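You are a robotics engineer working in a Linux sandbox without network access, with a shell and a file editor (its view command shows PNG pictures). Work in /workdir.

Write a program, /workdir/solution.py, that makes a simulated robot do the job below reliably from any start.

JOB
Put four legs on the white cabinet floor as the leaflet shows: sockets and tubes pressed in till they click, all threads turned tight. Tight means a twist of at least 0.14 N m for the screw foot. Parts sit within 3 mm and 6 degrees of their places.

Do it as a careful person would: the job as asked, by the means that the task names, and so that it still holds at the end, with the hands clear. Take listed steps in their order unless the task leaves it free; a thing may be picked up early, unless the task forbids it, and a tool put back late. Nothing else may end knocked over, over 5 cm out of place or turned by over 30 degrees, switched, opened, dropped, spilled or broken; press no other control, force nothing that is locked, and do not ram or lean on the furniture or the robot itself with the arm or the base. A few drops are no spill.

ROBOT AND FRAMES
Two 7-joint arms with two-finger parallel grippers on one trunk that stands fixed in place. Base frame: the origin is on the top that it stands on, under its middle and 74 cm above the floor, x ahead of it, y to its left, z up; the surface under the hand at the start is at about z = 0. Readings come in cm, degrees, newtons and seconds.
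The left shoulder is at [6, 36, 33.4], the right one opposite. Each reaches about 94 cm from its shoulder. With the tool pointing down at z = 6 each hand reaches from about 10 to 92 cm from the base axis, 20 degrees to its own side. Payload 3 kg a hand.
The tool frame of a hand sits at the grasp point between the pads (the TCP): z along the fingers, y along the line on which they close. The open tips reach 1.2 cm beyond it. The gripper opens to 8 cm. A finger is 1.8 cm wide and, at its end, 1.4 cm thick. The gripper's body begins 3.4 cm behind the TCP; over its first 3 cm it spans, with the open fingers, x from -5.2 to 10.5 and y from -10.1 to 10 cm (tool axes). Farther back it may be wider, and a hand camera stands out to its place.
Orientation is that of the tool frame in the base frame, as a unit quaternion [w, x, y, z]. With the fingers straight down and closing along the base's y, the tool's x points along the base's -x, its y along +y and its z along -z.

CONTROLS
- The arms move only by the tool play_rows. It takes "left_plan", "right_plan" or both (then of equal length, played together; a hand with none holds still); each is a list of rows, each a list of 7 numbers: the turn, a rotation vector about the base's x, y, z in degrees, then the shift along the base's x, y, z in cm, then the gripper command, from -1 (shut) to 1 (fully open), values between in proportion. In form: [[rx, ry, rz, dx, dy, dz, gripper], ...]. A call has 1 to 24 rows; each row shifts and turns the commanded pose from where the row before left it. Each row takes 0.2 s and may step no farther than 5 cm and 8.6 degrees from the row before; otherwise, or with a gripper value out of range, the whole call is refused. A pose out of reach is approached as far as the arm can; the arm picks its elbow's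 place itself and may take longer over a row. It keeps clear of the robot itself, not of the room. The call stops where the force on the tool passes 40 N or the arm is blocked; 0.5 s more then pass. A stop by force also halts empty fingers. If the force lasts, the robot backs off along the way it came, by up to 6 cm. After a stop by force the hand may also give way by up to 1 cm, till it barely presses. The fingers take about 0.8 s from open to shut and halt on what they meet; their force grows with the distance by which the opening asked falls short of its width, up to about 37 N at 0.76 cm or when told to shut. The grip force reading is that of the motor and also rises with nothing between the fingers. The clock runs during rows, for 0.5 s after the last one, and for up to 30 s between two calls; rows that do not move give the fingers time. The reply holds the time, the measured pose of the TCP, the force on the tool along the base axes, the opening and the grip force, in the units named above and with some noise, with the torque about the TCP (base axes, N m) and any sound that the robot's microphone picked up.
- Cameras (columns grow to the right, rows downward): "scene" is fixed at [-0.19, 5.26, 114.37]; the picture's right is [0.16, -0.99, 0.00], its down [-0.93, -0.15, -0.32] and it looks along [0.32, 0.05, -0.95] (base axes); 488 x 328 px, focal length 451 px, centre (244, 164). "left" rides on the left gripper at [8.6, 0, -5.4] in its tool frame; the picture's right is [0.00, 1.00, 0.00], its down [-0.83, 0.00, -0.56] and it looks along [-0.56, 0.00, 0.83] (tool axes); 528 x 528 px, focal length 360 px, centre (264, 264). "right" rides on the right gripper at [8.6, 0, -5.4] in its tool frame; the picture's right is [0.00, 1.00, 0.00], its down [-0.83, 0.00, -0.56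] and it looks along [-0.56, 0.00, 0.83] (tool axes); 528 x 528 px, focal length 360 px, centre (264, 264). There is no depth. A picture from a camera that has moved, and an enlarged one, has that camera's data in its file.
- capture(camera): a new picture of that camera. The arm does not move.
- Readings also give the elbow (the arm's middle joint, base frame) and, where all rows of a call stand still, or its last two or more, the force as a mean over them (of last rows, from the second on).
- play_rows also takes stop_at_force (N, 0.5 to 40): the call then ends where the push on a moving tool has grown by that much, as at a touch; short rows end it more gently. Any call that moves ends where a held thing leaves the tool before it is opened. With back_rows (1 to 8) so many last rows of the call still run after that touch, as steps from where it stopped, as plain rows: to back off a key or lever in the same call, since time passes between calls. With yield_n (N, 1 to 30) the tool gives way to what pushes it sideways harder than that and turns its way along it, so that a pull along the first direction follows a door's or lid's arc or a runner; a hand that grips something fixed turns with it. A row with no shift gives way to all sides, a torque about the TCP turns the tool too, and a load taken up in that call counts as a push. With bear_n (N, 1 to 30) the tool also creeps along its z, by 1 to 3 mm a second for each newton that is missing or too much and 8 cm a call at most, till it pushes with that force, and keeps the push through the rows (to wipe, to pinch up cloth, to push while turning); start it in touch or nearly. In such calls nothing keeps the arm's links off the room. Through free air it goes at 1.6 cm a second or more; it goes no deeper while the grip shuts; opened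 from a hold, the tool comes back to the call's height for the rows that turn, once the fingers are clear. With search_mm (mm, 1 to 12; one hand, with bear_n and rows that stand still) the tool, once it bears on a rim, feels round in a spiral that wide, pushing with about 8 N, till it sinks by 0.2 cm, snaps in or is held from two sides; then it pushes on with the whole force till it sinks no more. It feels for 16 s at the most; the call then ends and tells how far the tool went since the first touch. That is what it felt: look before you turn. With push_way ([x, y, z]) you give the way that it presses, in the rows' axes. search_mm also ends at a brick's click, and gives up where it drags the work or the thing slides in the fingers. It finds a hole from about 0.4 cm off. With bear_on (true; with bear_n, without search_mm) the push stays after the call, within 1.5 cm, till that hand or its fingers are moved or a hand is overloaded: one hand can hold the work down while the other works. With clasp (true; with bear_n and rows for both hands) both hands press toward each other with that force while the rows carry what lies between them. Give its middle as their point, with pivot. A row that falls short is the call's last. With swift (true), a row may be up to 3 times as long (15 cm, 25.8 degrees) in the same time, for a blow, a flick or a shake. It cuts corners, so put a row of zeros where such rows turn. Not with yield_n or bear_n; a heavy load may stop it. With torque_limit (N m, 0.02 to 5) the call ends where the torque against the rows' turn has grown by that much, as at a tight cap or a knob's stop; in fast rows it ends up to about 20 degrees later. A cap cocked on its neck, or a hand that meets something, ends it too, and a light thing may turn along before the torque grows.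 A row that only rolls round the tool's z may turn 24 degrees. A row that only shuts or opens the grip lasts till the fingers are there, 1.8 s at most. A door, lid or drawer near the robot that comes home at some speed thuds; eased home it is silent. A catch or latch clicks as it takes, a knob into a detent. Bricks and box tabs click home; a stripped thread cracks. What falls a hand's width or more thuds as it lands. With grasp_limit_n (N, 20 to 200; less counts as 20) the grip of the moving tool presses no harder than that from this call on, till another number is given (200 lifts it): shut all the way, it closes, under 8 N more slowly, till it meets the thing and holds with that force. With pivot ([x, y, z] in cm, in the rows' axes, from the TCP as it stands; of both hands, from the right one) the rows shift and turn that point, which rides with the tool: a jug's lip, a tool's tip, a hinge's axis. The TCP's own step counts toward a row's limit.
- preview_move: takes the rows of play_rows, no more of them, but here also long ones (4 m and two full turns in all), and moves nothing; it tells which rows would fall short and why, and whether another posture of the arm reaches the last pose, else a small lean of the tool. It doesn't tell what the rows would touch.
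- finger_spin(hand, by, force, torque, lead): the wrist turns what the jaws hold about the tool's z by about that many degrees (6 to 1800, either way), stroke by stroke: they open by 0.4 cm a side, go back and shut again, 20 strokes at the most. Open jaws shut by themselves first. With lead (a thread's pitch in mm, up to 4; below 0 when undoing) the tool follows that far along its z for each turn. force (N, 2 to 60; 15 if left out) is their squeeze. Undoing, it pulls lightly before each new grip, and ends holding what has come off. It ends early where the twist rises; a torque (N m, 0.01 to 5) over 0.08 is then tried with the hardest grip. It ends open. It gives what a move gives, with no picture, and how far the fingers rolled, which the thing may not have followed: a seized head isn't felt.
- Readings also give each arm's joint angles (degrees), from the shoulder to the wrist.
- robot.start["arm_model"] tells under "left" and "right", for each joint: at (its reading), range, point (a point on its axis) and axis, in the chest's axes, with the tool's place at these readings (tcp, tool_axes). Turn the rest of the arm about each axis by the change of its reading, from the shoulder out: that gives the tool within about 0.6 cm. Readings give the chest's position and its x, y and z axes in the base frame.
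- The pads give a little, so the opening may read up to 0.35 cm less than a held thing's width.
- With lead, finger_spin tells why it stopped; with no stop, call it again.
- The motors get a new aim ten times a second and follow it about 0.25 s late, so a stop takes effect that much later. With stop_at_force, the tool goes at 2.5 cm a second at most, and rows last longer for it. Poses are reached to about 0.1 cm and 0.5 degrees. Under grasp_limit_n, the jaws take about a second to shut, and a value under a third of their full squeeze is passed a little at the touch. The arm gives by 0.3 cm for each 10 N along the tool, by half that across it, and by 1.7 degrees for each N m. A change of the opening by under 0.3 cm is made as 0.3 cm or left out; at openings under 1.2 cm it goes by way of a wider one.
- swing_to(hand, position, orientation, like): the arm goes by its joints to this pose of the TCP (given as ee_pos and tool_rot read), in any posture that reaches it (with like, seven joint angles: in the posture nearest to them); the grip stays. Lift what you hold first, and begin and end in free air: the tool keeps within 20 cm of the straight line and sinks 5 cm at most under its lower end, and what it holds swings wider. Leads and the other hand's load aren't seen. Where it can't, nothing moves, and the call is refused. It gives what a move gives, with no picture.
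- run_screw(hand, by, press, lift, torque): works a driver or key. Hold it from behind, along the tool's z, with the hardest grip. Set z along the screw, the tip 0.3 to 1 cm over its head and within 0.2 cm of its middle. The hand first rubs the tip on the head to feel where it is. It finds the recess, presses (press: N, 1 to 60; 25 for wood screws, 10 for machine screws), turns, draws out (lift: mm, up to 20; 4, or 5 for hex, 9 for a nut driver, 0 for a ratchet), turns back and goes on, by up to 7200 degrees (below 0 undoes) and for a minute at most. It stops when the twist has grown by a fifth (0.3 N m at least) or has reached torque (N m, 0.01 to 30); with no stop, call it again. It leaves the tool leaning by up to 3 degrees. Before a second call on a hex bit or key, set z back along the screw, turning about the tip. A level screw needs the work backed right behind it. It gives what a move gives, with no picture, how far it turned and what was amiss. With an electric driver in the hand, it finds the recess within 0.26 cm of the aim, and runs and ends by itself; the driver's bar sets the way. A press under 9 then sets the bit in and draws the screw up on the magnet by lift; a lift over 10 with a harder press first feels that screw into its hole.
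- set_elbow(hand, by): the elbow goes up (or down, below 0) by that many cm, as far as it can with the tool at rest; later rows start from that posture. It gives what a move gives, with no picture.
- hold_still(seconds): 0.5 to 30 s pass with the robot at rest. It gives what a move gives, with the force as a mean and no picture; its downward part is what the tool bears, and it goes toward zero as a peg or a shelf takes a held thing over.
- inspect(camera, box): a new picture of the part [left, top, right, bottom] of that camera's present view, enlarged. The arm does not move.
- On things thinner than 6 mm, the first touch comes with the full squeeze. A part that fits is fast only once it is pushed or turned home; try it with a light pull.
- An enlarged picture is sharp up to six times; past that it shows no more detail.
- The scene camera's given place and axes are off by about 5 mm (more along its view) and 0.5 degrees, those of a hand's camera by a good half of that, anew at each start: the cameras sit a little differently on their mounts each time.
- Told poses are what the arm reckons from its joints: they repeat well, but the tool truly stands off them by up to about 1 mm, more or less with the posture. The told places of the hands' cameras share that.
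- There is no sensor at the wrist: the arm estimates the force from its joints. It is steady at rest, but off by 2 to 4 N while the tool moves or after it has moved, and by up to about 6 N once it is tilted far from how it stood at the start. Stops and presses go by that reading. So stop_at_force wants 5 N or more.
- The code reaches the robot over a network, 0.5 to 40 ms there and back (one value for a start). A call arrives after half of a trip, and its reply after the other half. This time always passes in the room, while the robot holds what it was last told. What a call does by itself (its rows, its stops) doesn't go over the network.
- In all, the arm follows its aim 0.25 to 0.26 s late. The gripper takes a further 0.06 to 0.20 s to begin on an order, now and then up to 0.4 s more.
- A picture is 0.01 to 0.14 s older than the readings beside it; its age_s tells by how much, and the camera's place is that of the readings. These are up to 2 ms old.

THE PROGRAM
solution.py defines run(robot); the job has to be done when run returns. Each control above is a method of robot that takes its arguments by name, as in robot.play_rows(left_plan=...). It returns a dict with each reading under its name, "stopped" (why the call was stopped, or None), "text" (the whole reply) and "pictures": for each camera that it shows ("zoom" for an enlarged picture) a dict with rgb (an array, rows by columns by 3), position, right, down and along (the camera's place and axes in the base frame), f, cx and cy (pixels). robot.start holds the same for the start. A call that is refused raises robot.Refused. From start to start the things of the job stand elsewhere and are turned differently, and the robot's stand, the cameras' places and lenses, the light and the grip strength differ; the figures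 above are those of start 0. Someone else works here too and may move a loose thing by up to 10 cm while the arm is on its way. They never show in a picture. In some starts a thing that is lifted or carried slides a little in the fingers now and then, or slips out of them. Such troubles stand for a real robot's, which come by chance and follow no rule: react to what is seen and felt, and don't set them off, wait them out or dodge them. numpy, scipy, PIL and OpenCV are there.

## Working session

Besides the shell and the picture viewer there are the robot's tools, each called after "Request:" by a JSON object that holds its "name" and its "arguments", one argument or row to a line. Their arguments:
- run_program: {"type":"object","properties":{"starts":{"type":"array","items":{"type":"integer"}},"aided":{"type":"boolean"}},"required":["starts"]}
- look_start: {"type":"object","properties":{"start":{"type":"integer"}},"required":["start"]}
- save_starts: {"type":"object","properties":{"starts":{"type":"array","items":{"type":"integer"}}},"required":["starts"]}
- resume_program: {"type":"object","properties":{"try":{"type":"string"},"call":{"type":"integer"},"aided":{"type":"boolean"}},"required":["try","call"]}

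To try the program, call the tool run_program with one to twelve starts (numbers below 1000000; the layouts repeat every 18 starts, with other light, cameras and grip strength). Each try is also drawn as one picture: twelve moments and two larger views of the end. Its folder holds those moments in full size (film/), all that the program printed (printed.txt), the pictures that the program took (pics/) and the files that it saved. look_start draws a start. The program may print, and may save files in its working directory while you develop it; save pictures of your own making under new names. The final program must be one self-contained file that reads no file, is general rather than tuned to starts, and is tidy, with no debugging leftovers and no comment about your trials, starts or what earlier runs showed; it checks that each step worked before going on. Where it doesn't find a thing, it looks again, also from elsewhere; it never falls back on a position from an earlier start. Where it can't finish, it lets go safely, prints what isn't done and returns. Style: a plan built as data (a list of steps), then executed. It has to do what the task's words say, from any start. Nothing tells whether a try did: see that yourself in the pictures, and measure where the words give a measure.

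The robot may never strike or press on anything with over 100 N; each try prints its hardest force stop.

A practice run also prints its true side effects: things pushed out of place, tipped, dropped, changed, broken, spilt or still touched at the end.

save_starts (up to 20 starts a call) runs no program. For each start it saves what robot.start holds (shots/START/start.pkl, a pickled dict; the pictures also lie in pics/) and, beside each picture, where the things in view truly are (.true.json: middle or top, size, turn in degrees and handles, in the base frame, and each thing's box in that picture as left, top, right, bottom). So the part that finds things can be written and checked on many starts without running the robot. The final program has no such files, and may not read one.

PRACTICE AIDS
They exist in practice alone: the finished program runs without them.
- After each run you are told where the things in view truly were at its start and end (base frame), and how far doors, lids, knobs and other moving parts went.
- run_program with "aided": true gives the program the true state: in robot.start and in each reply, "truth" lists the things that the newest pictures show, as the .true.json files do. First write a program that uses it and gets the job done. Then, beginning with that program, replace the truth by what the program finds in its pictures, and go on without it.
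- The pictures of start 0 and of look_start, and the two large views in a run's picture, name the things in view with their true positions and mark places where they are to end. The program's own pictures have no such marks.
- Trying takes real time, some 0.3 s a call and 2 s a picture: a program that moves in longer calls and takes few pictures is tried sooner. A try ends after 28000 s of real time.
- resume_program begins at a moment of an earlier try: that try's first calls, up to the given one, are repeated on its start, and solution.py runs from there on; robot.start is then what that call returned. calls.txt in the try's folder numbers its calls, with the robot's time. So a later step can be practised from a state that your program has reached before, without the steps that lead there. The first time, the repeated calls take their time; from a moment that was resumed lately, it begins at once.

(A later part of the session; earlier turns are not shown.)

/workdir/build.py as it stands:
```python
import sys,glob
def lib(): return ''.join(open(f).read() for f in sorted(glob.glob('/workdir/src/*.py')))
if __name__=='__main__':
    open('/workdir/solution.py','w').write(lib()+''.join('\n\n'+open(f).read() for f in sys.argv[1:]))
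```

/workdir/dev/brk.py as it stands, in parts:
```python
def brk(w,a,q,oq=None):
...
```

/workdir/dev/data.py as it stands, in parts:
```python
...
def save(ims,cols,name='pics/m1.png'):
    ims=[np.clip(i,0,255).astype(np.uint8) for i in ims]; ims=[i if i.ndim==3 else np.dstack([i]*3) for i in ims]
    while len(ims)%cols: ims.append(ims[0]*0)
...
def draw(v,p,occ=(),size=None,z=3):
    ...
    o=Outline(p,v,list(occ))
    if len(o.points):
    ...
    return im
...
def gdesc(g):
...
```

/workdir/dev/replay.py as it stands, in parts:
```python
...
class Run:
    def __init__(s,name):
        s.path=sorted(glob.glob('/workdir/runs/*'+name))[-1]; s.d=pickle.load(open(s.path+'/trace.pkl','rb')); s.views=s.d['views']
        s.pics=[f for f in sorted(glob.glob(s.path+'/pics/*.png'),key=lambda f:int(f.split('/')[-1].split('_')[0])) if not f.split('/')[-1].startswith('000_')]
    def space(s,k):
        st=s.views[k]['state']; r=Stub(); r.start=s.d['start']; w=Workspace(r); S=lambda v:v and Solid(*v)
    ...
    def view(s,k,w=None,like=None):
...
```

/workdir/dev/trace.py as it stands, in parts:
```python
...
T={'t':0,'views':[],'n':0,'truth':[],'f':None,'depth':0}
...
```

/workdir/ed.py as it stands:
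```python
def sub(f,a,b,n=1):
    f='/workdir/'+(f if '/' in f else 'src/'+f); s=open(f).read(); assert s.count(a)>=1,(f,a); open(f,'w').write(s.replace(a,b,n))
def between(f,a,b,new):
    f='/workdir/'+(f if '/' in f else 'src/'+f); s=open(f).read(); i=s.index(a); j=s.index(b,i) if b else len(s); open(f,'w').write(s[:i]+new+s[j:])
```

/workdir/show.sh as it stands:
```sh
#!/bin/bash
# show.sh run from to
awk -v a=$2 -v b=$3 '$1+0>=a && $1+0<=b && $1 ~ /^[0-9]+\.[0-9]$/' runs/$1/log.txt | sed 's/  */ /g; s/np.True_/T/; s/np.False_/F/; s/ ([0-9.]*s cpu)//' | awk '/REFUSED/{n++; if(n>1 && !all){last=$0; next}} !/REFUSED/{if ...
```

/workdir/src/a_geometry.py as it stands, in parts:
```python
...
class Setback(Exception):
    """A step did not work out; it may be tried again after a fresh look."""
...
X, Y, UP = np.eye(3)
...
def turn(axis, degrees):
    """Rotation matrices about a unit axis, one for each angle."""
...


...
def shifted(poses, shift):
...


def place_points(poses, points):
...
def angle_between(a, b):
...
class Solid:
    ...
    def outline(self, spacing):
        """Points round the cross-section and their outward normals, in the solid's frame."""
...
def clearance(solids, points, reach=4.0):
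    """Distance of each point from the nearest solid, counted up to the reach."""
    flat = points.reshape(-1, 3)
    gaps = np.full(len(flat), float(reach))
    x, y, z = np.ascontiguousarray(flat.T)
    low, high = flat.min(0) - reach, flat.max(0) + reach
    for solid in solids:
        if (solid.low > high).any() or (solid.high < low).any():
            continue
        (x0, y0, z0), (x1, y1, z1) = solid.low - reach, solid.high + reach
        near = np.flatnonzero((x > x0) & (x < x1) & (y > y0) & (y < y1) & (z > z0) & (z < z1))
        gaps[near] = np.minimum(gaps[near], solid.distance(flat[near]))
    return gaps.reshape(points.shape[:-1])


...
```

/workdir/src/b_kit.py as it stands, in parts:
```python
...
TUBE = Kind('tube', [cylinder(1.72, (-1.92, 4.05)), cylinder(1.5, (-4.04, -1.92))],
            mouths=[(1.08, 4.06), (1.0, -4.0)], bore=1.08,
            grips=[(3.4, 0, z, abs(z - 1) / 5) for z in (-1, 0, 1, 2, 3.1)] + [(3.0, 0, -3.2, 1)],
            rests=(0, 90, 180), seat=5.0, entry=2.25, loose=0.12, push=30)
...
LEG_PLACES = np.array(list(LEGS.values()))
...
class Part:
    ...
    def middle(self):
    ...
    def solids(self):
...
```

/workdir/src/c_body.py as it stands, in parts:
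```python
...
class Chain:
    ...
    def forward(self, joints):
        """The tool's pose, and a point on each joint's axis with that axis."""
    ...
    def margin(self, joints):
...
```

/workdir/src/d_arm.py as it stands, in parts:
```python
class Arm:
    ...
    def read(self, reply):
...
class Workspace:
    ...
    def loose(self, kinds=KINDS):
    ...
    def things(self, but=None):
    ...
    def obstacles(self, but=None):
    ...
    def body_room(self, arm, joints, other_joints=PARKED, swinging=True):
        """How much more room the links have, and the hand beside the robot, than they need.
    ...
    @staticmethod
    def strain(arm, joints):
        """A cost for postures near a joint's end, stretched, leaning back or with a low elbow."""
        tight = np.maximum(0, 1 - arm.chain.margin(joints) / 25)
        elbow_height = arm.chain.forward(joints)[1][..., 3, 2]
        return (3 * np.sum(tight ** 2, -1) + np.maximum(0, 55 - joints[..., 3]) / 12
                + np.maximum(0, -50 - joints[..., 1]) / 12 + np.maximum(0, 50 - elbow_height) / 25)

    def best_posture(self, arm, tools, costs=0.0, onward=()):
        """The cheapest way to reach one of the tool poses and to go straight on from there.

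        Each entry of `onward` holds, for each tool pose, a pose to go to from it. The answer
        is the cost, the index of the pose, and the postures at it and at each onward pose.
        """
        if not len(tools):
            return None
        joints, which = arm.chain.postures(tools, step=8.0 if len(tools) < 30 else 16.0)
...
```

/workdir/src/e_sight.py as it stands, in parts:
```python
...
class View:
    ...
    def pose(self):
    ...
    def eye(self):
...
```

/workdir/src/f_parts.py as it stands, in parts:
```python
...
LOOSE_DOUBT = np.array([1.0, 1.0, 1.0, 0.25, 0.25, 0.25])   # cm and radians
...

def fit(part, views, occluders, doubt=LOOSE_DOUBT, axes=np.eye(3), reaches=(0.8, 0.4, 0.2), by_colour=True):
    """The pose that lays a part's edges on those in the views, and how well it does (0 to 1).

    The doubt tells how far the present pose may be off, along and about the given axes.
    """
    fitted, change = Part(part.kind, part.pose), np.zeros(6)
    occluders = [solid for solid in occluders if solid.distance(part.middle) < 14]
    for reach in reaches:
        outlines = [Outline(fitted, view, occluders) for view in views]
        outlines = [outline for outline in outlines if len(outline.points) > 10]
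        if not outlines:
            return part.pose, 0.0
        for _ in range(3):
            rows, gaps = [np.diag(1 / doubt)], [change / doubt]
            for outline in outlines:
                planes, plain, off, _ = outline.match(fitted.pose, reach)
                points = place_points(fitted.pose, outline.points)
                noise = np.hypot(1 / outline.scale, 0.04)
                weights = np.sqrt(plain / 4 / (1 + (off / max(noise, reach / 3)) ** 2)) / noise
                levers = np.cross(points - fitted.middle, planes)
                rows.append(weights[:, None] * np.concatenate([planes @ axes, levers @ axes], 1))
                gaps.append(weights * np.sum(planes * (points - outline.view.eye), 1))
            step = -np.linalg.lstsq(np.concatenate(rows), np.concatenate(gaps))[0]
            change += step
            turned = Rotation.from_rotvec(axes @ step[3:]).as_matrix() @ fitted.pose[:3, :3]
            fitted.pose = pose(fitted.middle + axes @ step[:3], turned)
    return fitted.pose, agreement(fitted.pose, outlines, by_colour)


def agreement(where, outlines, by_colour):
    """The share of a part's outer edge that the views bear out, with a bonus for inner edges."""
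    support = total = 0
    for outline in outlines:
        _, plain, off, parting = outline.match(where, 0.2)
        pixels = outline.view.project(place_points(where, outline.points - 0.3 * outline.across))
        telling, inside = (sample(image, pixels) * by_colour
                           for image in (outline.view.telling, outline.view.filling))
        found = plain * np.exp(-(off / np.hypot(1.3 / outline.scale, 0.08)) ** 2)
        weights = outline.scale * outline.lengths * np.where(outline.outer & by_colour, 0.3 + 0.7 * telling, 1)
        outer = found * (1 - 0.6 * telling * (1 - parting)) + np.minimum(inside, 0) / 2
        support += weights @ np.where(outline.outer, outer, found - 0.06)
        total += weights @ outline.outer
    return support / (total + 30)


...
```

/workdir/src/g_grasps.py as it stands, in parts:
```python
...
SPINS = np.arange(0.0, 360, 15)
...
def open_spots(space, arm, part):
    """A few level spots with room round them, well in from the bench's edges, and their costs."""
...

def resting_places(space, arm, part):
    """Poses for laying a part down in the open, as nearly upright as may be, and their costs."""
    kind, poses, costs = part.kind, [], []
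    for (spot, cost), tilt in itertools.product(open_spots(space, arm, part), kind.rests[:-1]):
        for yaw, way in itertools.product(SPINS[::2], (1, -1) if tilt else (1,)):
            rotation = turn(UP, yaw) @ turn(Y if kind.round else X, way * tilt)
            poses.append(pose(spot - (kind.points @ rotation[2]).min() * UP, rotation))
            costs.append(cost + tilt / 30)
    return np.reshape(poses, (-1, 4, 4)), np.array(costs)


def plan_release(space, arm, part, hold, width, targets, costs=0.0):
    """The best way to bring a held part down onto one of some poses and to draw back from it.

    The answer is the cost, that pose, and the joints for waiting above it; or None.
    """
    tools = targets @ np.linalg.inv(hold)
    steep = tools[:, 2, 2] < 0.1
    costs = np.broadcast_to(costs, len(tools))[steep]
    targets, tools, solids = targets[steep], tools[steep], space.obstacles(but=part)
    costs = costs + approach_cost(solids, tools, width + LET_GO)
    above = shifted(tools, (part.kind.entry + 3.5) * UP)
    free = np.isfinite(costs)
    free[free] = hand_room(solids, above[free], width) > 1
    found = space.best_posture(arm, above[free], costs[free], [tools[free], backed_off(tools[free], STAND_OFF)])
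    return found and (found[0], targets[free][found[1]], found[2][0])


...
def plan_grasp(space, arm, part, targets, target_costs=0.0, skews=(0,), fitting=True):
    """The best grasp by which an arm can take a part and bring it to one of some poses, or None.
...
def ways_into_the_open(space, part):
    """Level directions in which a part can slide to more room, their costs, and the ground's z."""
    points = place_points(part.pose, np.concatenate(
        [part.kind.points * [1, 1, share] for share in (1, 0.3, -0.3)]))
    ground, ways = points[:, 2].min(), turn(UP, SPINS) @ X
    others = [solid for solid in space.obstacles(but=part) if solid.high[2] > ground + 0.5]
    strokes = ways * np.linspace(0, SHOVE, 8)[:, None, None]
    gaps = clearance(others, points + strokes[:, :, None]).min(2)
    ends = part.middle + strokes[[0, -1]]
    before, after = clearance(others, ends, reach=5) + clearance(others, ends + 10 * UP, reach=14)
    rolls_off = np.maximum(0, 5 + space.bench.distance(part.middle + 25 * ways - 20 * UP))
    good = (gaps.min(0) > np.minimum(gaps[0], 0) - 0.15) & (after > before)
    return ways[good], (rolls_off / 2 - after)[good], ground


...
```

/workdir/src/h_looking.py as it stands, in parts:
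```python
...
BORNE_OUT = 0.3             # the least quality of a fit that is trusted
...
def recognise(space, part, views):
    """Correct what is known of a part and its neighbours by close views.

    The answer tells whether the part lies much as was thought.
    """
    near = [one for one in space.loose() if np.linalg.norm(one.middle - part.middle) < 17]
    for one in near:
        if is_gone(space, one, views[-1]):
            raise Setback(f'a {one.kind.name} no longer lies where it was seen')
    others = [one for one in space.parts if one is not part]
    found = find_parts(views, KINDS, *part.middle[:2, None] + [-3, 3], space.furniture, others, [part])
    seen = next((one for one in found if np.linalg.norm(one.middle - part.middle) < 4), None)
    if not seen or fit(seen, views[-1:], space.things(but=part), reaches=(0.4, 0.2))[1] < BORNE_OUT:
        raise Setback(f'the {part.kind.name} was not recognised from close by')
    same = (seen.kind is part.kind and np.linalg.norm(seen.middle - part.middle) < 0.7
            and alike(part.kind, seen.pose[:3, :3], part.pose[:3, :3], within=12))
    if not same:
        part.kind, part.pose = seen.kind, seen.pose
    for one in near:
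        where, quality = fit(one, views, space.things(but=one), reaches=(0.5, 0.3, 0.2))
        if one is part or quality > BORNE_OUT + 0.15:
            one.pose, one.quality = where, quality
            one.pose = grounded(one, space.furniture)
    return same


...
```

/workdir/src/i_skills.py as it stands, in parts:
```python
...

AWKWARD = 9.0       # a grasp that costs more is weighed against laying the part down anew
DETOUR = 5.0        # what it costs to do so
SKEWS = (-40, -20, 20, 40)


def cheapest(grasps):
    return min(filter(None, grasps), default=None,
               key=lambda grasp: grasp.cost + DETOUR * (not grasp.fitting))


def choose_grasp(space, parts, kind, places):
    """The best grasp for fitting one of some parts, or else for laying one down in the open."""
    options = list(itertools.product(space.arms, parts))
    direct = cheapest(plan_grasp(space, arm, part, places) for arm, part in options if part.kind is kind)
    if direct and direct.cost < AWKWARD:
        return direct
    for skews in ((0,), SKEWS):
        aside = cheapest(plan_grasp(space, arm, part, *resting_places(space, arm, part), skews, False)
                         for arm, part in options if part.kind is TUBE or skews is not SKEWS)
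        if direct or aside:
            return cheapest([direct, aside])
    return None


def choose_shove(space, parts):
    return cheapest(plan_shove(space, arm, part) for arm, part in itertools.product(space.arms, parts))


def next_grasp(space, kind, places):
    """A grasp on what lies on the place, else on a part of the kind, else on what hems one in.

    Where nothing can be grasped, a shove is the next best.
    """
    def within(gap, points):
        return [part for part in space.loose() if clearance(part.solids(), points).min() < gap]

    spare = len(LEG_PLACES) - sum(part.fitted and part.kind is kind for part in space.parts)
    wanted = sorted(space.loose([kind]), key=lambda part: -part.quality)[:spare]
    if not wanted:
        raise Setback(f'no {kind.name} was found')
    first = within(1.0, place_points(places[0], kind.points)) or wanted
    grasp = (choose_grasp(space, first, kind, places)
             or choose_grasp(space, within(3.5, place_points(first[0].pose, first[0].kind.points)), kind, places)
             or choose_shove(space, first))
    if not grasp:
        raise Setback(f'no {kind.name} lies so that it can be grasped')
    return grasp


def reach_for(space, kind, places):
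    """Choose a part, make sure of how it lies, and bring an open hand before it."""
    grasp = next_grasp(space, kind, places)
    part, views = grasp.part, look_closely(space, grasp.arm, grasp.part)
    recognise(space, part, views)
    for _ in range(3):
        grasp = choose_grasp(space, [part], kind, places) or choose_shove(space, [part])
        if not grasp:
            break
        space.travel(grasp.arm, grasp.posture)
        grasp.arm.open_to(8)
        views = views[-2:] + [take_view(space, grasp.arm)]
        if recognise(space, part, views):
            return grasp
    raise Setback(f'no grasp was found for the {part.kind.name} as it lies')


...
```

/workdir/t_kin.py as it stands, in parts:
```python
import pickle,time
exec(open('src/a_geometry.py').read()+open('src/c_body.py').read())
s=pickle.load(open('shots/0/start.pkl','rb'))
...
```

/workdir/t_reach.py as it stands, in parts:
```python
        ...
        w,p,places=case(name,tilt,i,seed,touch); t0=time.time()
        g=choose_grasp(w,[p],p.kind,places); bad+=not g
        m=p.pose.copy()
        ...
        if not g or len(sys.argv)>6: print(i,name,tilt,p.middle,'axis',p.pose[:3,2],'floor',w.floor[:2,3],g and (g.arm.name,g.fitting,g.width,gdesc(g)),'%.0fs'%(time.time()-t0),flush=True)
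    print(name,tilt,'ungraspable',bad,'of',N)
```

```bash
cd /workdir; ./show.sh 029_start13 0 2000 175 | grep -v "recognise -> (T"; echo; ./show.sh 030_start11 0 2000 175 | grep -v "survey\|note_parts\|fit_part"
```

```text
 0.0 survey 
 492.0 note_parts -> views [0, 1, 2, 3, 4, 5, 6, 7, 8, 9]
 492.0 fit_part ======== socket [ -7.5 -11.5 0. ] call 31
 492.0 next_grasp -> left socket [54.05 21.65 2.21] t177 q0.64 ASIDE c11.2 w0.9 z0.4 s4.3 p-135 slant45 o3.1
 512.7 pick_up left socket [54.07 21.42 2.11] t177 q0.68 ASIDE c11.1 w0.9 z0.4 s4.3 p-135 slant48 o3.1
 519.5 shut o0.80
 522.9 pick_up -> o0.80
 522.9 lay_aside 
 529.6 look_at_load -> v13 moved 0.06 hold [-1.59 3.2 2.38] axis [-0.71 0. 0.7 ] q0.91 err [ 0. -0.1 -0.14] tilt 103.3/101
 535.2 . play_r [5] [64.49 40.15 3.64] F [ 1.2 -0.4 -0.6] o0.80 ['stopped in row 9 (left hand): felt']
 535.2 let go socket [63.04 43.99 2.37] t104 q0.68 tool [64.49 40.15 3.64]
 539.6 lay_aside ->
 539.6 next_grasp -> left socket [63.04 43.99 2.37] t104 q0.68 ASIDE c6.0 w3.9 z1.8 s0.0 p75 slant29 o6.1
 555.4 pick_up left socket [63.13 44.27 2.43] t105 q0.71 ASIDE c5.9 w3.9 z1.8 s0.0 p75 slant30 o6.1
 562.4 shut o3.78
 565.7 pick_up -> o3.78
 565.7 lay_aside 
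 570.6 look_at_load -> v17 moved 0.14 hold [-1.73 -0. 0.85] axis [ 0.96 -0. -0.27] q1.45 err [-0.01 0.07 0.03] tilt 24.0/24
 574.8 . play_r [5] [63.04 47.53 3.9 ] F [ 2.8 0. -0.6] o3.78 ['stopped in row 9 (left hand): felt']
 574.8 let go socket [63.04 47.05 2.03] t25 q0.71 tool [63.04 47.53 3.9 ]
 579.1 lay_aside ->
 579.1 next_grasp -> left socket [63.04 47.05 2.02] t25 q0.71 fit c1.7 w3.9 z1.4 s0.0 p30 slant5 o6.1
 593.3 pick_up left socket [62.86 46.96 2.09] t24 q0.77 fit c1.9 w3.9 z1.4 s0.0 p15 slant20 o6.1
 600.6 shut o3.82
 603.9 pick_up -> o3.82
 611.1 look_at_load -> v21 moved 0.06 hold [-0.34 0. 1.71] axis [ 0.26 -0. -0.97] q0.96 err [-0.13 0.02 0.04] tilt 0.3/1
 613.9 look_at_load -> v22 moved 0.02 hold [-0.33 0. 1.7 ] axis [ 0.26 -0. -0.97] q0.94 err [-0.21 0.03 0.06] tilt 0.3/1
 617.7 . play_r [6] [26.18 -9.52 7.04] F [ 1. -2.1 -1.8] o3.82 ['stopped in row 5 (left hand): felt']
 620.1 . play_r [30, 4] [26.17 -9.5 6.13] F [-0.5 -0.1 0.4] o3.82 ['the left went: [-0.01, 0.04, -0.91]', 'heard: snap', 'stopped in row 3 (left hand): it sank and bears again
 620.1 let go socket [26.06 -9.44 4.4 ] t0 q0.77 tool [26.17 -9.5 6.13]
 624.6 put_in -> (True, 'socket [26.1 -9.38 4.37] t0 q0.77')
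 624.6 END cpu 22 views 23

 586.2 next_grasp -> left tube [ 2.61 -6.35 1.88] t86 q0.54 SHOVE c-6.2 by [-1.81 -6.76 0. ] from [3.83 4.65 1.61]
 613.3 recognise -> (T, [10, 11], 'tube [ 2.49 -6.45 1.72] t90 q0.49', 'err [-0.01 -0.15 0.02] tilt 90.4/90', 'last 0.54')
 613.3 REFUSED [ 0. -32. -0. 105. 0. 75. -0.] [ 56. -56. -65. 106. -36. 25. -12.]
 613.3 OFF POSTURE [ 2. -29. -30. 106. 26. 39. -42.] [ 40. -49. -47. 106. -26. 39. -9.]
 613.3 REFUSED [ 2. -29. -30. 106. 26. 39. -42.] [ 28. -61. 3. 119. 54. 17. -62.]
 613.3 OFF POSTURE [ 127. -66. 14. 131. -110. 52. 48.] [ 50. -88. 31. 130. 77. -1. -78.]
 680.9 recognise -> (T, [10, 11, 12], 'tube [ 2.48 -6.44 1.68] t90 q0.47', 'err [-0.02 -0.14 -0.02] tilt 89.8/90', 'last 0.37')
 680.9 pick_up right tube [ 2.48 -6.44 1.68] t90 q0.47 ASIDE c15.4 w3.4 z3.1 s0.9 p60 slant33 o5.3
 690.4 shut o3.52
 692.0 . play_r [20] [-0.21 -8.91 5.16] F [ 0.1 1.2 -3.6] o0.00 ['stopped in row 2 (right hand): the held thing left the tool']
 692.0 SETBACK in pick_up : the tube slipped out of the fingers view 12 call 60
 694.1 EASE [ 19. -33. 134. 160. 138. -11. -52.]
 694.1 REFUSED [ 19. -33. 134. 160. 138. -11. -52.] [113. -89. 112. 168. 107. -25. 19.]
 694.1 OFF POSTURE [ 93. -98. 89. 158. -151. -15. -115.] [ 89. -75. 117. 166. 115. -22. 2.]
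 783.4 next_grasp -> left tube [ 7.52 -14.93 1.98] t92 q0.43 fit c3.6 w3.4 z2.0 s0.0 p-45 slant47 o5.6
 797.9 recognise -> (F, [23, 24], 'tube [ 7.54 -14.87 1.72] t90 q0.34', 'err [ 0.14 -0.07 0.02] tilt 90.3/90', 'last 0.70')
 807.1 recognise -> (T, [23, 24, 25], 'tube [ 7.44 -14.75 1.74] t90 q0.59', 'err [0.04 0.05 0.04] tilt 90.4/90', 'last 0.71')
 807.1 pick_up left tube [ 7.44 -14.75 1.74] t90 q0.59 ASIDE c7.2 w3.4 z-1.0 s0.0 p-105 slant25 o5.6
 813.3 . play_r [10] [ 8.85 -14.56 2.81] F [0.5 0.7 1.6] o5.54 ['stopped in row 4 (left hand): felt']
 817.4 SETBACK in pick_up : the fingers did not close on the tube as planned view 25 call 113
 849.4 next_grasp -> left tube [ 7.47 -14.76 2.02] t88 q0.45 ASIDE c7.4 w3.0 z-3.2 s-0.0 p120 slant32 o5.2
 868.1 recognise -> (T, [36, 37], 'tube [ 7.48 -14.79 1.72] t90 q0.58', 'err [0.08 0.01 0.02] tilt 90.3/90', 'last 0.65')
 874.1 recognise -> (T, [36, 37, 38], 'tube [ 7.51 -14.8 1.69] t90 q0.55', 'err [ 0.11 0. -0.01] tilt 90.1/90', 'last 0.64')
 874.1 pick_up left tube [ 7.51 -14.8 1.69] t90 q0.55 ASIDE c7.1 w3.0 z-3.2 s-0.0 p120 slant30 o5.2
 880.8 shut o2.91
 884.1 pick_up -> o2.91
 884.1 lay_aside 
 886.4 EASE [ 24. 28. 50. 140. 27. 18. 66.]
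 894.9 look_at_load -> v39 moved 0.05 hold [2.8 0. 1.88] axis [ 0.87 -0. 0.5 ] q0.81 err [0.02 0.08 0.02] tilt 89.7/90
 900.1 . play_r [5] [59.99 41.41 1.95] F [ 0. -0.3 1.5] o2.91 ['stopped in row 10 (left hand): felt']
 900.1 let go tube [59.97 38.04 1.71] t90 q0.55 tool [59.99 41.41 1.95]
 904.3 lay_aside ->
 904.3 next_grasp -> left tube [59.97 38.04 1.71] t90 q0.55 ASIDE c4.6 w3.4 z0.0 s0.0 p105 slant15 o5.6
 911.6 recognise -> (T, [40, 41], 'tube [60.25 37.9 1.78] t91 q0.60', 'err [ 0.05 -0.1 0.08] tilt 91.1/90', 'last 0.71')
 917.2 recognise -> (T, [40, 41, 42], 'tube [60.21 37.92 1.8 ] t91 q0.46', 'err [ 0.01 -0.08 0.1 ] tilt 91.4/90', 'last 0.82')
 917.2 pick_up left tube [60.21 37.92 1.8 ] t91 q0.46 ASIDE c4.5 w3.4 z-1.0 s0.0 p-90 slant8 o5.6
 924.2 shut o3.30
 927.5 pick_up -> o3.30
 927.5 lay_aside 
 930.6 look_at_load -> v43 moved 0.09 hold [-1.05 0. 0.35] axis [-1. 0. -0.01] q0.98 err [-0. -0.01 0.05] tilt 89.6/89
 936.1 . play_r [5] [59.94 45.09 2.19] F [-1. -0.5 2.6] o3.30 ['stopped in row 9 (left hand): felt']
 936.1 let go tube [59.94 44.05 1.83] t90 q0.46 tool [59.94 45.09 2.19]
 940.6 lay_aside ->
 940.6 next_grasp -> left tube [59.94 44.05 1.82] t90 q0.46 fit c5.6 w3.4 z3.1 s0.0 p75 slant15 o5.6
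 946.6 recognise -> (T, [44, 45], 'tube [60.19 44.11 1.71] t90 q0.57', 'err [-0.01 0.01 0.01] tilt 90.2/90', 'last 0.63')
 957.9 recognise -> (T, [44, 45, 46], 'tube [60.2 44.12 1.72] t90 q0.41', 'err [0. 0.02 0.02] tilt 90.1/90', 'last 0.32')
 957.9 pick_up left tube [60.2 44.12 1.72] t90 q0.41 fit c6.2 w3.4 z3.1 s0.0 p75 slant24 o5.6
 964.0 . play_r [10] [59.77 40.69 2.7 ] F [-2. -0.3 1.3] o5.60 ['stopped in row 3 (left hand): felt']
 968.0 SETBACK in pick_up : the fingers did not close on the tube as planned view 46 call 210
 999.4 next_grasp -> left tube [59.64 41.1 4.55] t171 q0.39 ASIDE c7.7 w3.4 z-1.0 s0.0 p135 slant37 o5.6
1015.4 SETBACK in recognise : the tube was not recognised from close by view 58 call 248
1045.1 next_grasp -> left tube [60.04 43.99 2.08] t91 q0.48 fit c4.9 w3.4 z1.0 s-0.0 p60 slant31 o4.4
1061.6 recognise -> (T, [69, 70], 'tube [60.27 43.93 1.67] t90 q0.52', 'err [ 0.07 -0.17 -0.03] tilt 89.8/90', 'last 0.55')
1070.4 SETBACK in recognise : the tube was not recognised from close by view 71 call 293
1104.5 next_grasp -> left tube [60.18 44.02 1.82] t92 q0.47 fit c5.4 w3.4 z1.0 s-0.0 p60 slant32 o5.6
1120.4 recognise -> (T, [82, 83], 'tube [60.26 43.95 1.72] t90 q0.53', 'err [ 0.06 -0.15 0.02] tilt 89.9/90', 'last 0.59')
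1128.7 recognise -> (T, [82, 83, 84], 'tube [60.27 43.96 1.67] t90 q0.45', 'err [ 0.07 -0.14 -0.03] tilt 89.9/90', 'last 0.28')
1128.7 pick_up left tube [60.27 43.96 1.67] t90 q0.45 fit c4.8 w3.4 z1.0 s-0.0 p60 slant30 o4.4
1136.2 shut o3.26
1139.5 pick_up -> o3.26
1149.9 look_at_load -> v85 moved 0.14 hold [-1. 0. 0.81] axis [ 0.87 -0. -0.5 ] q0.71 err [-0.04 0.03 -0. ] tilt 0.3/0
1152.9 look_at_load -> v86 moved 0.06 hold [-0.99 0. 0.84] axis [ 0.86 -0. -0.51] q0.99 err [-0.03 0. -0.02] tilt 0.5/0
1156.8 . play_r [6] [26.28 -9.33 9.75] F [-0.3 -0.2 1. ] o3.26 ['stopped in row 12 (left hand): felt']
1164.9 . play_r [30, 4] [26.22 -9.26 9.57] F [ 0.8 -1.2 -0.6] o3.26 ['the left went: [-0.05, 0.07, -0.14]', 'heard: snap', 'stopped in row 3 (left hand): it sank and bears aga
1164.9 let go tube [26.18 -9.48 8.29] t0 q0.45 tool [26.22 -9.26 9.57]
1169.2 put_in -> (True, 'tube [26.17 -9.5 8.3 ] t0 q0.45')
1169.2 END cpu 167 views 87
```

```bash
cd /workdir && cat > t.py <<'E'
exec(open('dev/replay.py').read())
r=Run('030_start11'); print(len(r.pics),len(r.views)); r.d['start'].setdefault('x',0)
ims=[]
for k in (45,46,71,84):
    w,v=r.view(k); p=min(w.loose(),key=lambda p:np.linalg.norm(p.middle-[60,44,2]))
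    P,q=fit(p,[v],w.things(but=p),reaches=(0.4,0.2)); print(k,q,P[:3,3],'spin',angle_between(P[:3,0],p.pose[:3,0]),fit(p,[v],w.things(but=p),reaches=(0.4,0.2),by_colour=False)[1]); p.pose=P
    ims.append(draw(v,p,w.things(but=p)))
    keep=v.rgb; v.rgb=np.dstack([(v.filling+1)*127]*3); ims.append(draw(v,p,w.things(but=p))); v.rgb=keep
save(ims,4)
E
OMP_NUM_THREADS=1 python t.py
```

```text
88 87
45 -0.29810107312889544 [59.79 44.12  1.98] spin 0.7743123819904636 0.013984748005058174
46 -0.1226272381800415 [60.02 43.99  2.17] spin 2.119966465821707 0.20100430157014976
71 0.03548191257599201 [60.06 44.23  1.37] spin 4.023454437013574 0.3207860270331492
84 0.0360480218388278 [59.96 44.19  1.33] spin 2.2259660111630657 0.334619285968647
```

View /workdir/pics/m1.png

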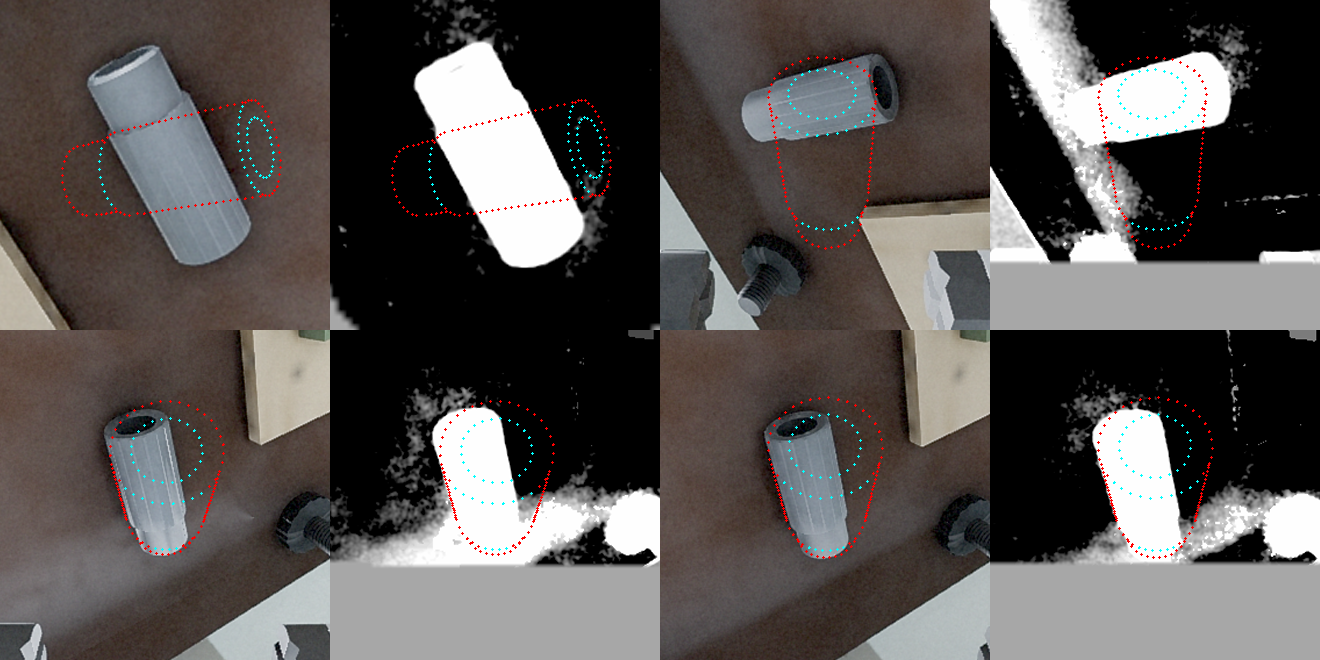

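```bash
cd /workdir && python - <<'E'
from ed import *
sub('dev/replay.py',"startswith('000_')]\n","startswith('000_')][-len(s.views):]\n")
E
OMP_NUM_THREADS=1 python t.py
```

```text
87 87
45 0.48903766226963286 [60.32 43.94  2.08] spin 1.4706097156936422 0.6500073943230362
46 0.33006623723461587 [60.21 44.49  1.55] spin 6.672233557721908 0.7138770961993326
71 0.2384293115345487 [60.24 44.33  1.74] spin 0.9633411614276208 0.7665620617908323
84 0.38267549449113036 [60.28 44.25  1.78] spin 0.7530163336858068 0.7763244448491172
```

View /workdir/pics/m1.png

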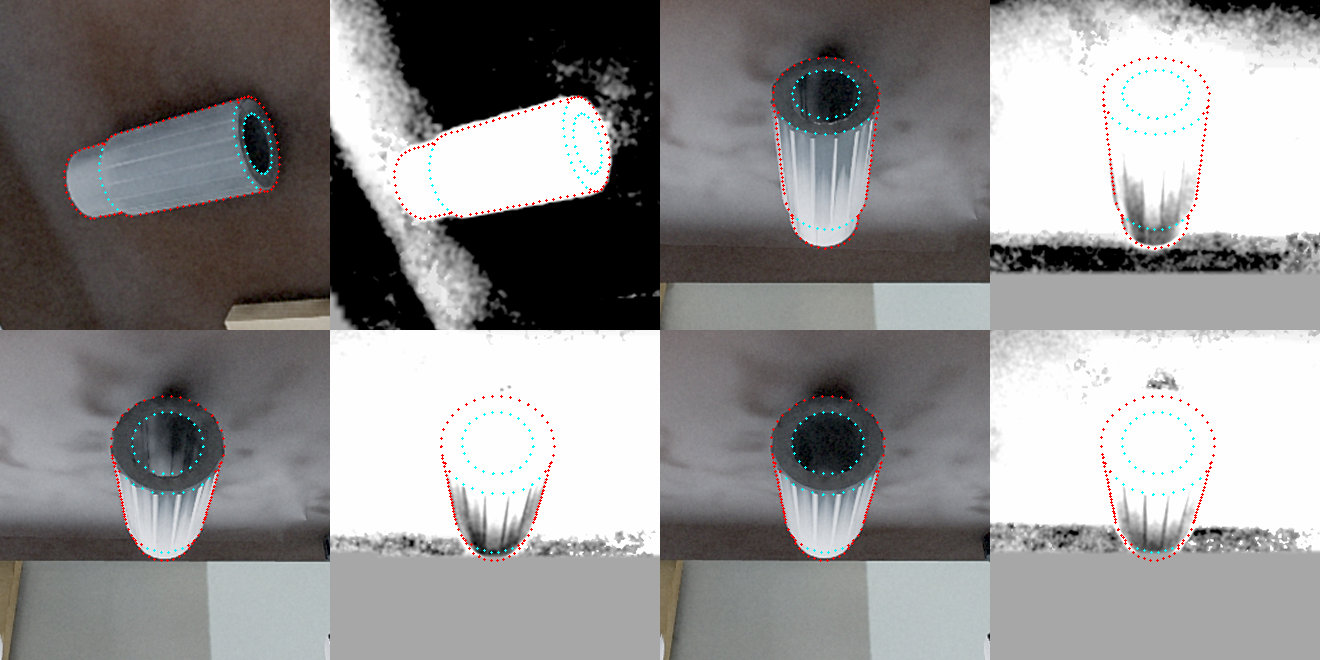

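```bash
cd /workdir && python - <<'E'
from ed import *
sub('f_parts.py','''def fit(part, views, occluders, doubt=LOOSE_DOUBT, axes=np.eye(3), reaches=(0.8, 0.4, 0.2), by_colour=True):''',
'''def fit(part, views, occluders, doubt=LOOSE_DOUBT, axes=np.eye(3), reaches=(0.8, 0.4, 0.2),
        by_colour=1.0):''')
sub('f_parts.py','''    The doubt tells how far the present pose may be off, along and about the given axes.
''','''    The doubt tells how far the present pose may be off, along and about the given axes. A round
    part keeps its turn about its own axis. The colour of the ground counts by the given share.
''')
sub('f_parts.py','''            rows, gaps = [np.diag(1 / doubt)], [change / doubt]
''','''            spin = np.append(np.zeros(3), 1000 * part.kind.round * fitted.pose[:3, 2] @ axes)
            rows, gaps = [np.diag(1 / doubt), [spin]], [change / doubt, [0]]
''')
sub('f_parts.py','np.where(outline.outer & by_colour, 0.3 + 0.7 * telling, 1)','(1 - 0.7 * outline.outer * (by_colour - telling))')
import re,glob
for f in glob.glob('/workdir/src/*.py'):
    s=open(f).read(); open(f,'w').write(s.replace('by_colour=False','by_colour=0'))
sub('h_looking.py','''    if not seen or fit(seen, views[-1:], space.things(but=part), reaches=(0.4, 0.2))[1] < BORNE_OUT:
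''','''    if not seen or BORNE_OUT > fit(seen, views[-1:], space.things(but=part), reaches=(0.4, 0.2),
                                   by_colour=0.5)[1]:
''')
E
cat dev/brk.py; cat > t.py <<'E'
exec(open('dev/replay.py').read()); exec(open('dev/brk.py').read())
r=Run('030_start11'); w=r.space(11)
for i,q in ((0,[56,-56,-65,106,-36,25,-12]),(0,[40,-49,-47,106,-26,39,-9]),(0,[2,-29,-30,106,26,39,-42]),(0,[28,-61,3,119,54,17,-62]),(1,[50,-88,31,130,77,-1,-78]),(1,[127,-66,14,131,-110,52,48])):
  for i in (0,1):
    a=w.arms[i]; q=np.array(q,float); T,P,_=a.chain.forward(q); print(a.name,q,'tcp',T[:3,3].round(),'elbow',P[3].round(),'wrist',P[5].round(),'room',w.body_room(a,q).round(1))
E
OMP_NUM_THREADS=1 python t.py
```

```text
def brk(w,a,q,oq=None):
    o=w.other(a); oq=o.joints if oq is None else oq
    tool,c,r=a.chain.balls(q); hand=place_points(tool,np.concatenate([PALM,finger_points(6.0)]))
    _,oc,orad=o.chain.balls(oq); out={}
    groups={'col':slice(8),'up':slice(8,17),'fore':slice(17,26),'wrist':Chain.WRIST}
    mine={k:(c[s],r[s]) for k,s in groups.items()}; mine['hand']=(hand,np.zeros(len(hand)))
    for k,(p,rr) in mine.items():
        if k=='col': continue
        out[k+'-post']=(clearance(CAMERA_POST,p,20)-rr).min()
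        out[k+'-obase']=(clearance(o.base,p,20)-rr).min()
        out[k+'-base']=(clearance(a.base,p,20)-rr).min()
        for k2,s in groups.items():
            out[k+'-o'+k2]=(ball_gaps(p,oc[s],orad[s])-rr).min()
    for k,k2 in (('hand','col'),('hand','up'),('hand','fore'),('wrist','col'),('wrist','up'),('fore','col')):
        out[k+'-'+k2]=(ball_gaps(mine[k][0],*mine[k2])-mine[k][1]).min()
    return {k:round(float(v),1) for k,v in sorted(out.items(),key=lambda kv:kv[1])[:5]}
left [ 56. -56. -65. 106. -36.  25. -12.] tcp [57. 73. 70.] elbow [-1. 60. 54.] wrist [34. 71. 66.] room -17.2
right [ 56. -56. -65. 106. -36.  25. -12.] tcp [ 57. -73.  70.] elbow [ -1. -60.  54.] wrist [ 34. -71.  66.] room 2.4
left [ 40. -49. -47. 106. -26.  39.  -9.] tcp [50. 65. 78.] elbow [-6. 54. 58.] wrist [28. 63. 77.] room -9.1
right [ 40. -49. -47. 106. -26.  39.  -9.] tcp [ 50. -65.  78.] elbow [ -6. -54.  58.] wrist [ 28. -63.  77.] room 2.4
left [  2. -29. -30. 106.  26.  39. -42.] tcp [50. 65. 77.] elbow [-3. 40. 65.] wrist [29. 59. 79.] room -9.5
right [  2. -29. -30. 106.  26.  39. -42.] tcp [ 50. -65.  78.] elbow [ -3. -40.  65.] wrist [ 29. -59.  79.] room 2.4
left [ 28. -61.   3. 119.  54.  17. -62.] tcp [25. 24. 96.] elbow [-15.  47.  56.] wrist [ 9. 32. 83.] room 2.4
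right [ 28. -61.   3. 119.  54.  17. -62.] tcp [ 25. -24.  96.] elbow [-15. -47.  56.] wrist [  9. -32.  83.] room 2.4
left [ 50. -88.  31. 130.  77.  -1. -78.] tcp [-12.  21.  89.] elbow [-17.  57.  42.] wrist [-19.  31.  71.] room -0.9
right [ 50. -88.  31. 130.  77.  -1. -78.] tcp [-12. -21.  89.] elbow [-17. -57.  42.] wrist [-19. -31.  71.] room 2.4
left [ 127.  -66.   14.  131. -110.   52.   48.] tcp [-11.  21.  90.] elbow [20. 58. 54.] wrist [-5. 38. 76.] room -2.0
right [ 127.  -66.   14.  131. -110.   52.   48.] tcp [-11. -21.  90.] elbow [ 20. -58.  54.] wrist [ -5. -38.  76.] room 2.4
```

```bash
cd /workdir && python - <<'E'
from ed import *
between('i_skills.py','AWKWARD = 9.0','def next_grasp','''AWKWARD = 9.0       # a grasp that costs more is weighed against laying the part down anew
DOUBTFUL = 13.0     # one that costs still more, against a skewed grasp and against a shove
DETOUR = 5.0        # what it costs if the part has to be taken up once more
SKEWS = (-40, -20, 20, 40)


def choose_grasp(space, parts, kind, places):
    """The best way to bring one of some parts to its place, or else into the open, or None."""
    def straight(arm, part):
        return part.kind is kind and plan_grasp(space, arm, part, places)

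    def aside(arm, part, skews=(0,)):
        return plan_grasp(space, arm, part, *resting_places(space, arm, part), skews, False)

    def askew(arm, part):
        return part.kind is TUBE and aside(arm, part, SKEWS)

    best = None
    for plan, good_enough in ((straight, AWKWARD), (aside, DOUBTFUL), (askew, DOUBTFUL),
                              (functools.partial(plan_shove, space), np.inf)):
        grasps = [best, *itertools.starmap(plan, itertools.product(space.arms, parts))]
        best = min(filter(None, grasps), default=None,
                   key=lambda grasp: grasp.cost + DETOUR * (not grasp.fitting))
        if best and best.cost < good_enough:
            break
    return best


''')
between('i_skills.py','def next_grasp','def reach_for','''def next_grasp(space, kind, places):
    """A grasp on what lies on the place, else on a part of the kind, else on what hems one in."""
    def within(gap, where, shape):
        points = place_points(where, shape.points)
        return [part for part in space.loose() if clearance(part.solids(), points).min() < gap]

    spare = len(LEG_PLACES) - sum(part.fitted and part.kind is kind for part in space.parts)
    wanted = sorted(space.loose([kind]), key=lambda part: -part.quality)[:spare]
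    if not wanted:
        raise Setback(f'no {kind.name} was found')
    first = within(1.0, places[0], kind) or wanted
    for parts in (first, within(3.5, first[0].pose, first[0].kind)):
        grasp = choose_grasp(space, parts, kind, places)
        if grasp:
            return grasp
    raise Setback(f'no {kind.name} lies so that it can be grasped')


''')
sub('i_skills.py',' or choose_shove(space, [part])','')
sub('g_grasps.py','(rolls_off / 2 - after)[good]','(14 - after / 2 + rolls_off / 2)[good]')
between('d_arm.py','    def strain(arm','    def best_posture','''    def strain(arm, joints):
        """A cost for postures near a joint's end, stretched, bent back, wrung or with a low elbow."""
        tight = np.maximum(0, 1 - arm.chain.margin(joints) / 25)
        _, lean, upper_twist, bend, lower_twist, wrist, _ = np.moveaxis(joints, -1, 0)
        elbow_height = arm.chain.forward(joints)[1][..., 3, 2]
        beyond = [(55 - bend) / 12, (-45 - lean) / 8, (np.abs(upper_twist) - 85) / 20,
                  (np.abs(lower_twist) - 110) / 30, -wrist / 20, (50 - elbow_height) / 25]
        return 3 * np.sum(tight ** 2, -1) + np.maximum(beyond, 0).sum(0)

''')
between('g_grasps.py','def resting_places','def plan_release','''def resting_places(space, arm, part):
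    """Poses for laying a part down in the open, and their costs.

    It is best laid as nearly upright as may be, with room for a hand beyond its top.
    """
    kind, poses, costs = part.kind, [], []
    for (spot, cost), tilt in itertools.product(open_spots(space, arm, part), kind.rests[:-1]):
        for yaw, way in itertools.product(SPINS[::2], (1, -1) if tilt else (1,)):
            rotation = turn(UP, yaw) @ turn(Y if kind.round else X, way * tilt)
            poses.append(pose(spot - (kind.points @ rotation[2]).min() * UP, rotation))
            costs.append(cost + tilt / 30)
    poses = np.reshape(poses, (-1, 4, 4))
    beyond = poses[:, :3, 3] + 14 * (poses[:, :3, 2] + UP)
    return poses, costs + (12 - clearance(space.obstacles(but=part), beyond, reach=12)) / 4


''')
sub('a_geometry.py','low, high = flat.min(0) - reach, flat.max(0) + reach','low, high = flat.min(0, initial=1e3) - reach, flat.max(0, initial=-1e3) + reach')
between('./t_reach.py',"        g=choose_grasp","    print(name,tilt,'ungr","""        m=p.middle.copy(); out=[]
        for n in range(4):
            g=choose_grasp(w,[p],p.kind,places)
            if not g or g.stroke is None: break
            out.append('SHOVE c%.1f %s %s'%(g.cost,g.stroke[:2],g.posture.round())); p.pose=shifted(p.pose,g.stroke)
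        bad+=not g or g.stroke is not None
        if not g or out or g.cost>13 or len(sys.argv)>6: print(i,m,'axis',p.pose[:3,2],'floor',w.floor[:2,3].round(),out,g and g.stroke is None and (g.arm.name,g.fitting,float(g.width),gdesc(g),g.posture.round().tolist()),'%.0fs'%(time.time()-t0),flush=True)
""")
E
export OMP_NUM_THREADS=1; (timeout 570 python t_reach.py tube 90 90 2 20 > a.txt 2>&1 &) ; (timeout 250 python t_reach.py socket 104 40 3 8; timeout 150 python t_reach.py foot 64 40 3 8; timeout 150 python t_reach.py socket 25 40 3 8 ) > b.txt 2>&1; cat a.txt b.txt | sed 's/\.0,/,/g; s/  */ /g'
```

```text
3 [ 20.33 -37.22 1.68] axis [-0.04 1. 0. ] floor [34. 12.] [] ('right', False, 3, 'c13.1 z-3.2 s-0.0 p135 slant45 o6.0', [50, 51, -76, 160, 62, 88, -27.0]) 6s
8 [21.12 47.25 3.18] axis [ 0.57 -0.82 0. ] floor [34. 12.] ['SHOVE c9.9 [-6.06 3.5 ] [ 49. 57. -80. 147. 56. 97. -27.]'] ('left', False, 3.4, 'c10.4 z0.0 s0.0 p105 slant33 o4.4', [44, 63, -84, 161, 60, 85, 21.0]) 6s
10 [59.16 -9.44 1.68] axis [-1. 0. 0.] floor [34. 12.] [] None 5s
11 [ 30.62 -33.19 1.68] axis [ 0.98 -0.22 0. ] floor [34. 12.] [] ('right', True, 3.4, 'c13.1 z3.1 s0.5 p75 slant21 o4.4', [-109, 34, 84, 164, -37, 37, -155.0]) 8s
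20 [52.02 6.11 3.18] axis [-0. -1. 0.] floor [34. 12.] ['SHOVE c10.7 [-0. -7.] [ 24. 16. 4. 134. -2. 30. 29.]', 'SHOVE c11.0 [-1.81 6.76] [ 28. 19. 5. 130. -3. 31. 5.]', 'SHOVE c12.4 [0. 7.] [ 31. 23. 8. 123. -5. 35. 13.]'] None 12s
29 [ 2.58 49.72 1.68] axis [-0.58 0.82 0. ] floor [29. 2.] [] ('left', False, 3.4, 'c28.3 z3.1 s0.9 p90 slant15 o6.9', [-130, 9, -7, 160, -155, -25, -75.0]) 5s
31 [ 9.49 26.02 1.68] axis [0.92 0.39 0. ] floor [34. 2.] [] None 4s
47 [-3.3 16.04 1.68] axis [ 0.45 -0.89 0. ] floor [34. 2.] [] ('left', False, 3.4, 'c21.5 z2.0 s0.9 p120 slant33 o4.4', [-138, 52, -77, 156, -136, -28, 37.0]) 5s
51 [ 14.7 -31.54 1.68] axis [ 0.75 -0.67 0. ] floor [34. 12.] [] None 4s
55 [ 10.15 -24.55 1.68] axis [1. 0.09 0. ] floor [34. 2.] ['SHOVE c14.2 [-4.95 4.95] [ 35. 39. 40. 121. -29. 16. -27.]'] ('left', False, 3.4, 'c10.5 z3.1 s-0.0 p-45 slant45 o8.0', [20, 44, 59, 134, 74, 6, 37.0]) 10s
57 [-0.7 9.03 1.68] axis [ 0.65 -0.76 0. ] floor [34. 2.] [] ('left', False, 3, 'c14.7 z-3.2 s-0.0 p120 slant30 o5.2', [37, -44, 97, 161, -128, -17, 37.0]) 6s
61 [16.91 32.97 3.18] axis [-0.42 0.91 0. ] floor [29. 2.] [] ('right', False, 3, 'c13.0 z-3.2 s-0.0 p-120 slant30 o6.0', [25, 51, 50, 113, -19, 21, -59.0]) 4s
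62 [ 9.97 25.44 1.68] axis [-0.34 -0.94 0. ] floor [34. -8.] [] None 6s
68 [67.06 69.51 1.68] axis [1. 0.04 0. ] floor [34. 12.] ['SHOVE c6.6 [-0. -7.] [ -2. 44. -27. 99. -0. 33. 69.]'] ('left', True, 3.4, 'c4.4 z1.0 s0.0 p75 slant15 o5.6', [-38, 54, 24, 74, -26, 72, -187.0]) 5s
69 [6.59 0. 1.68] axis [-0.04 -1. 0. ] floor [29. 2.] [] None 4s
70 [14.41 43.66 1.68] axis [-0.03 -1. 0. ] floor [34. -8.] [] None 4s
76 [ 2.92 -22.58 1.68] axis [ 0.8 -0.6 0. ] floor [34. 12.] [] None 5s
78 [23.16 37.74 1.68] axis [-0.97 -0.23 0. ] floor [34. -8.] ['SHOVE c16.1 [4.95 4.95] [ 68. 15. -61. 157. 17. 63. -11.]'] ('right', False, 3.4, 'c10.5 z-1.0 s0.5 p-90 slant15 o4.4', [47, 67, 41, 65, -38, 47, -107.0]) 7s
tube 90 ungraspable 8 of 90
1 [19.72 45.1 3.95] axis [ 0.04 -0.97 -0.24] floor [34. 2.] [] ('left', False, 3.05, 'c13.3 z0.5 s1.7 p90 slant47 o5.2', [67, 9, -73, 160, -7, 62, 5.0]) 4s
30 [19.16 34.48 3.95] axis [ 0.57 -0.79 -0.24] floor [34. -8.] ['SHOVE c14.6 [4.95 4.95] [ 25. 54. 55. 104. -34. 41. -59.]'] ('right', False, 3.9, 'c6.5 z1.4 s-0.0 p-60 slant44 o6.1', [37, 54, 39, 96, 29, 21, 85.0]) 5s
29 [ 14.66 -41.01 3.36] axis [-0.41 -0.8 0.44] floor [29. 2.] ['SHOVE c21.5 [-3.5 -6.06] [ 16. 20. -39. 153. 15. 73. -11.]', 'SHOVE c13.1 [7. 0.] [-20. 37. -60. 149. 28. 81. -27.]'] ('right', True, 5.1, 'c5.0 z1.5 s0.0 p0 slant64 o7.3', [-9, 56, -66, 149, 59, 106, -11.0]) 5s
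21 [ 0.88 56.29 2.09] axis [ 0. -0.42 0.91] floor [29. 2.] [] None 1s
socket 25 ungraspable 1 of 40
```

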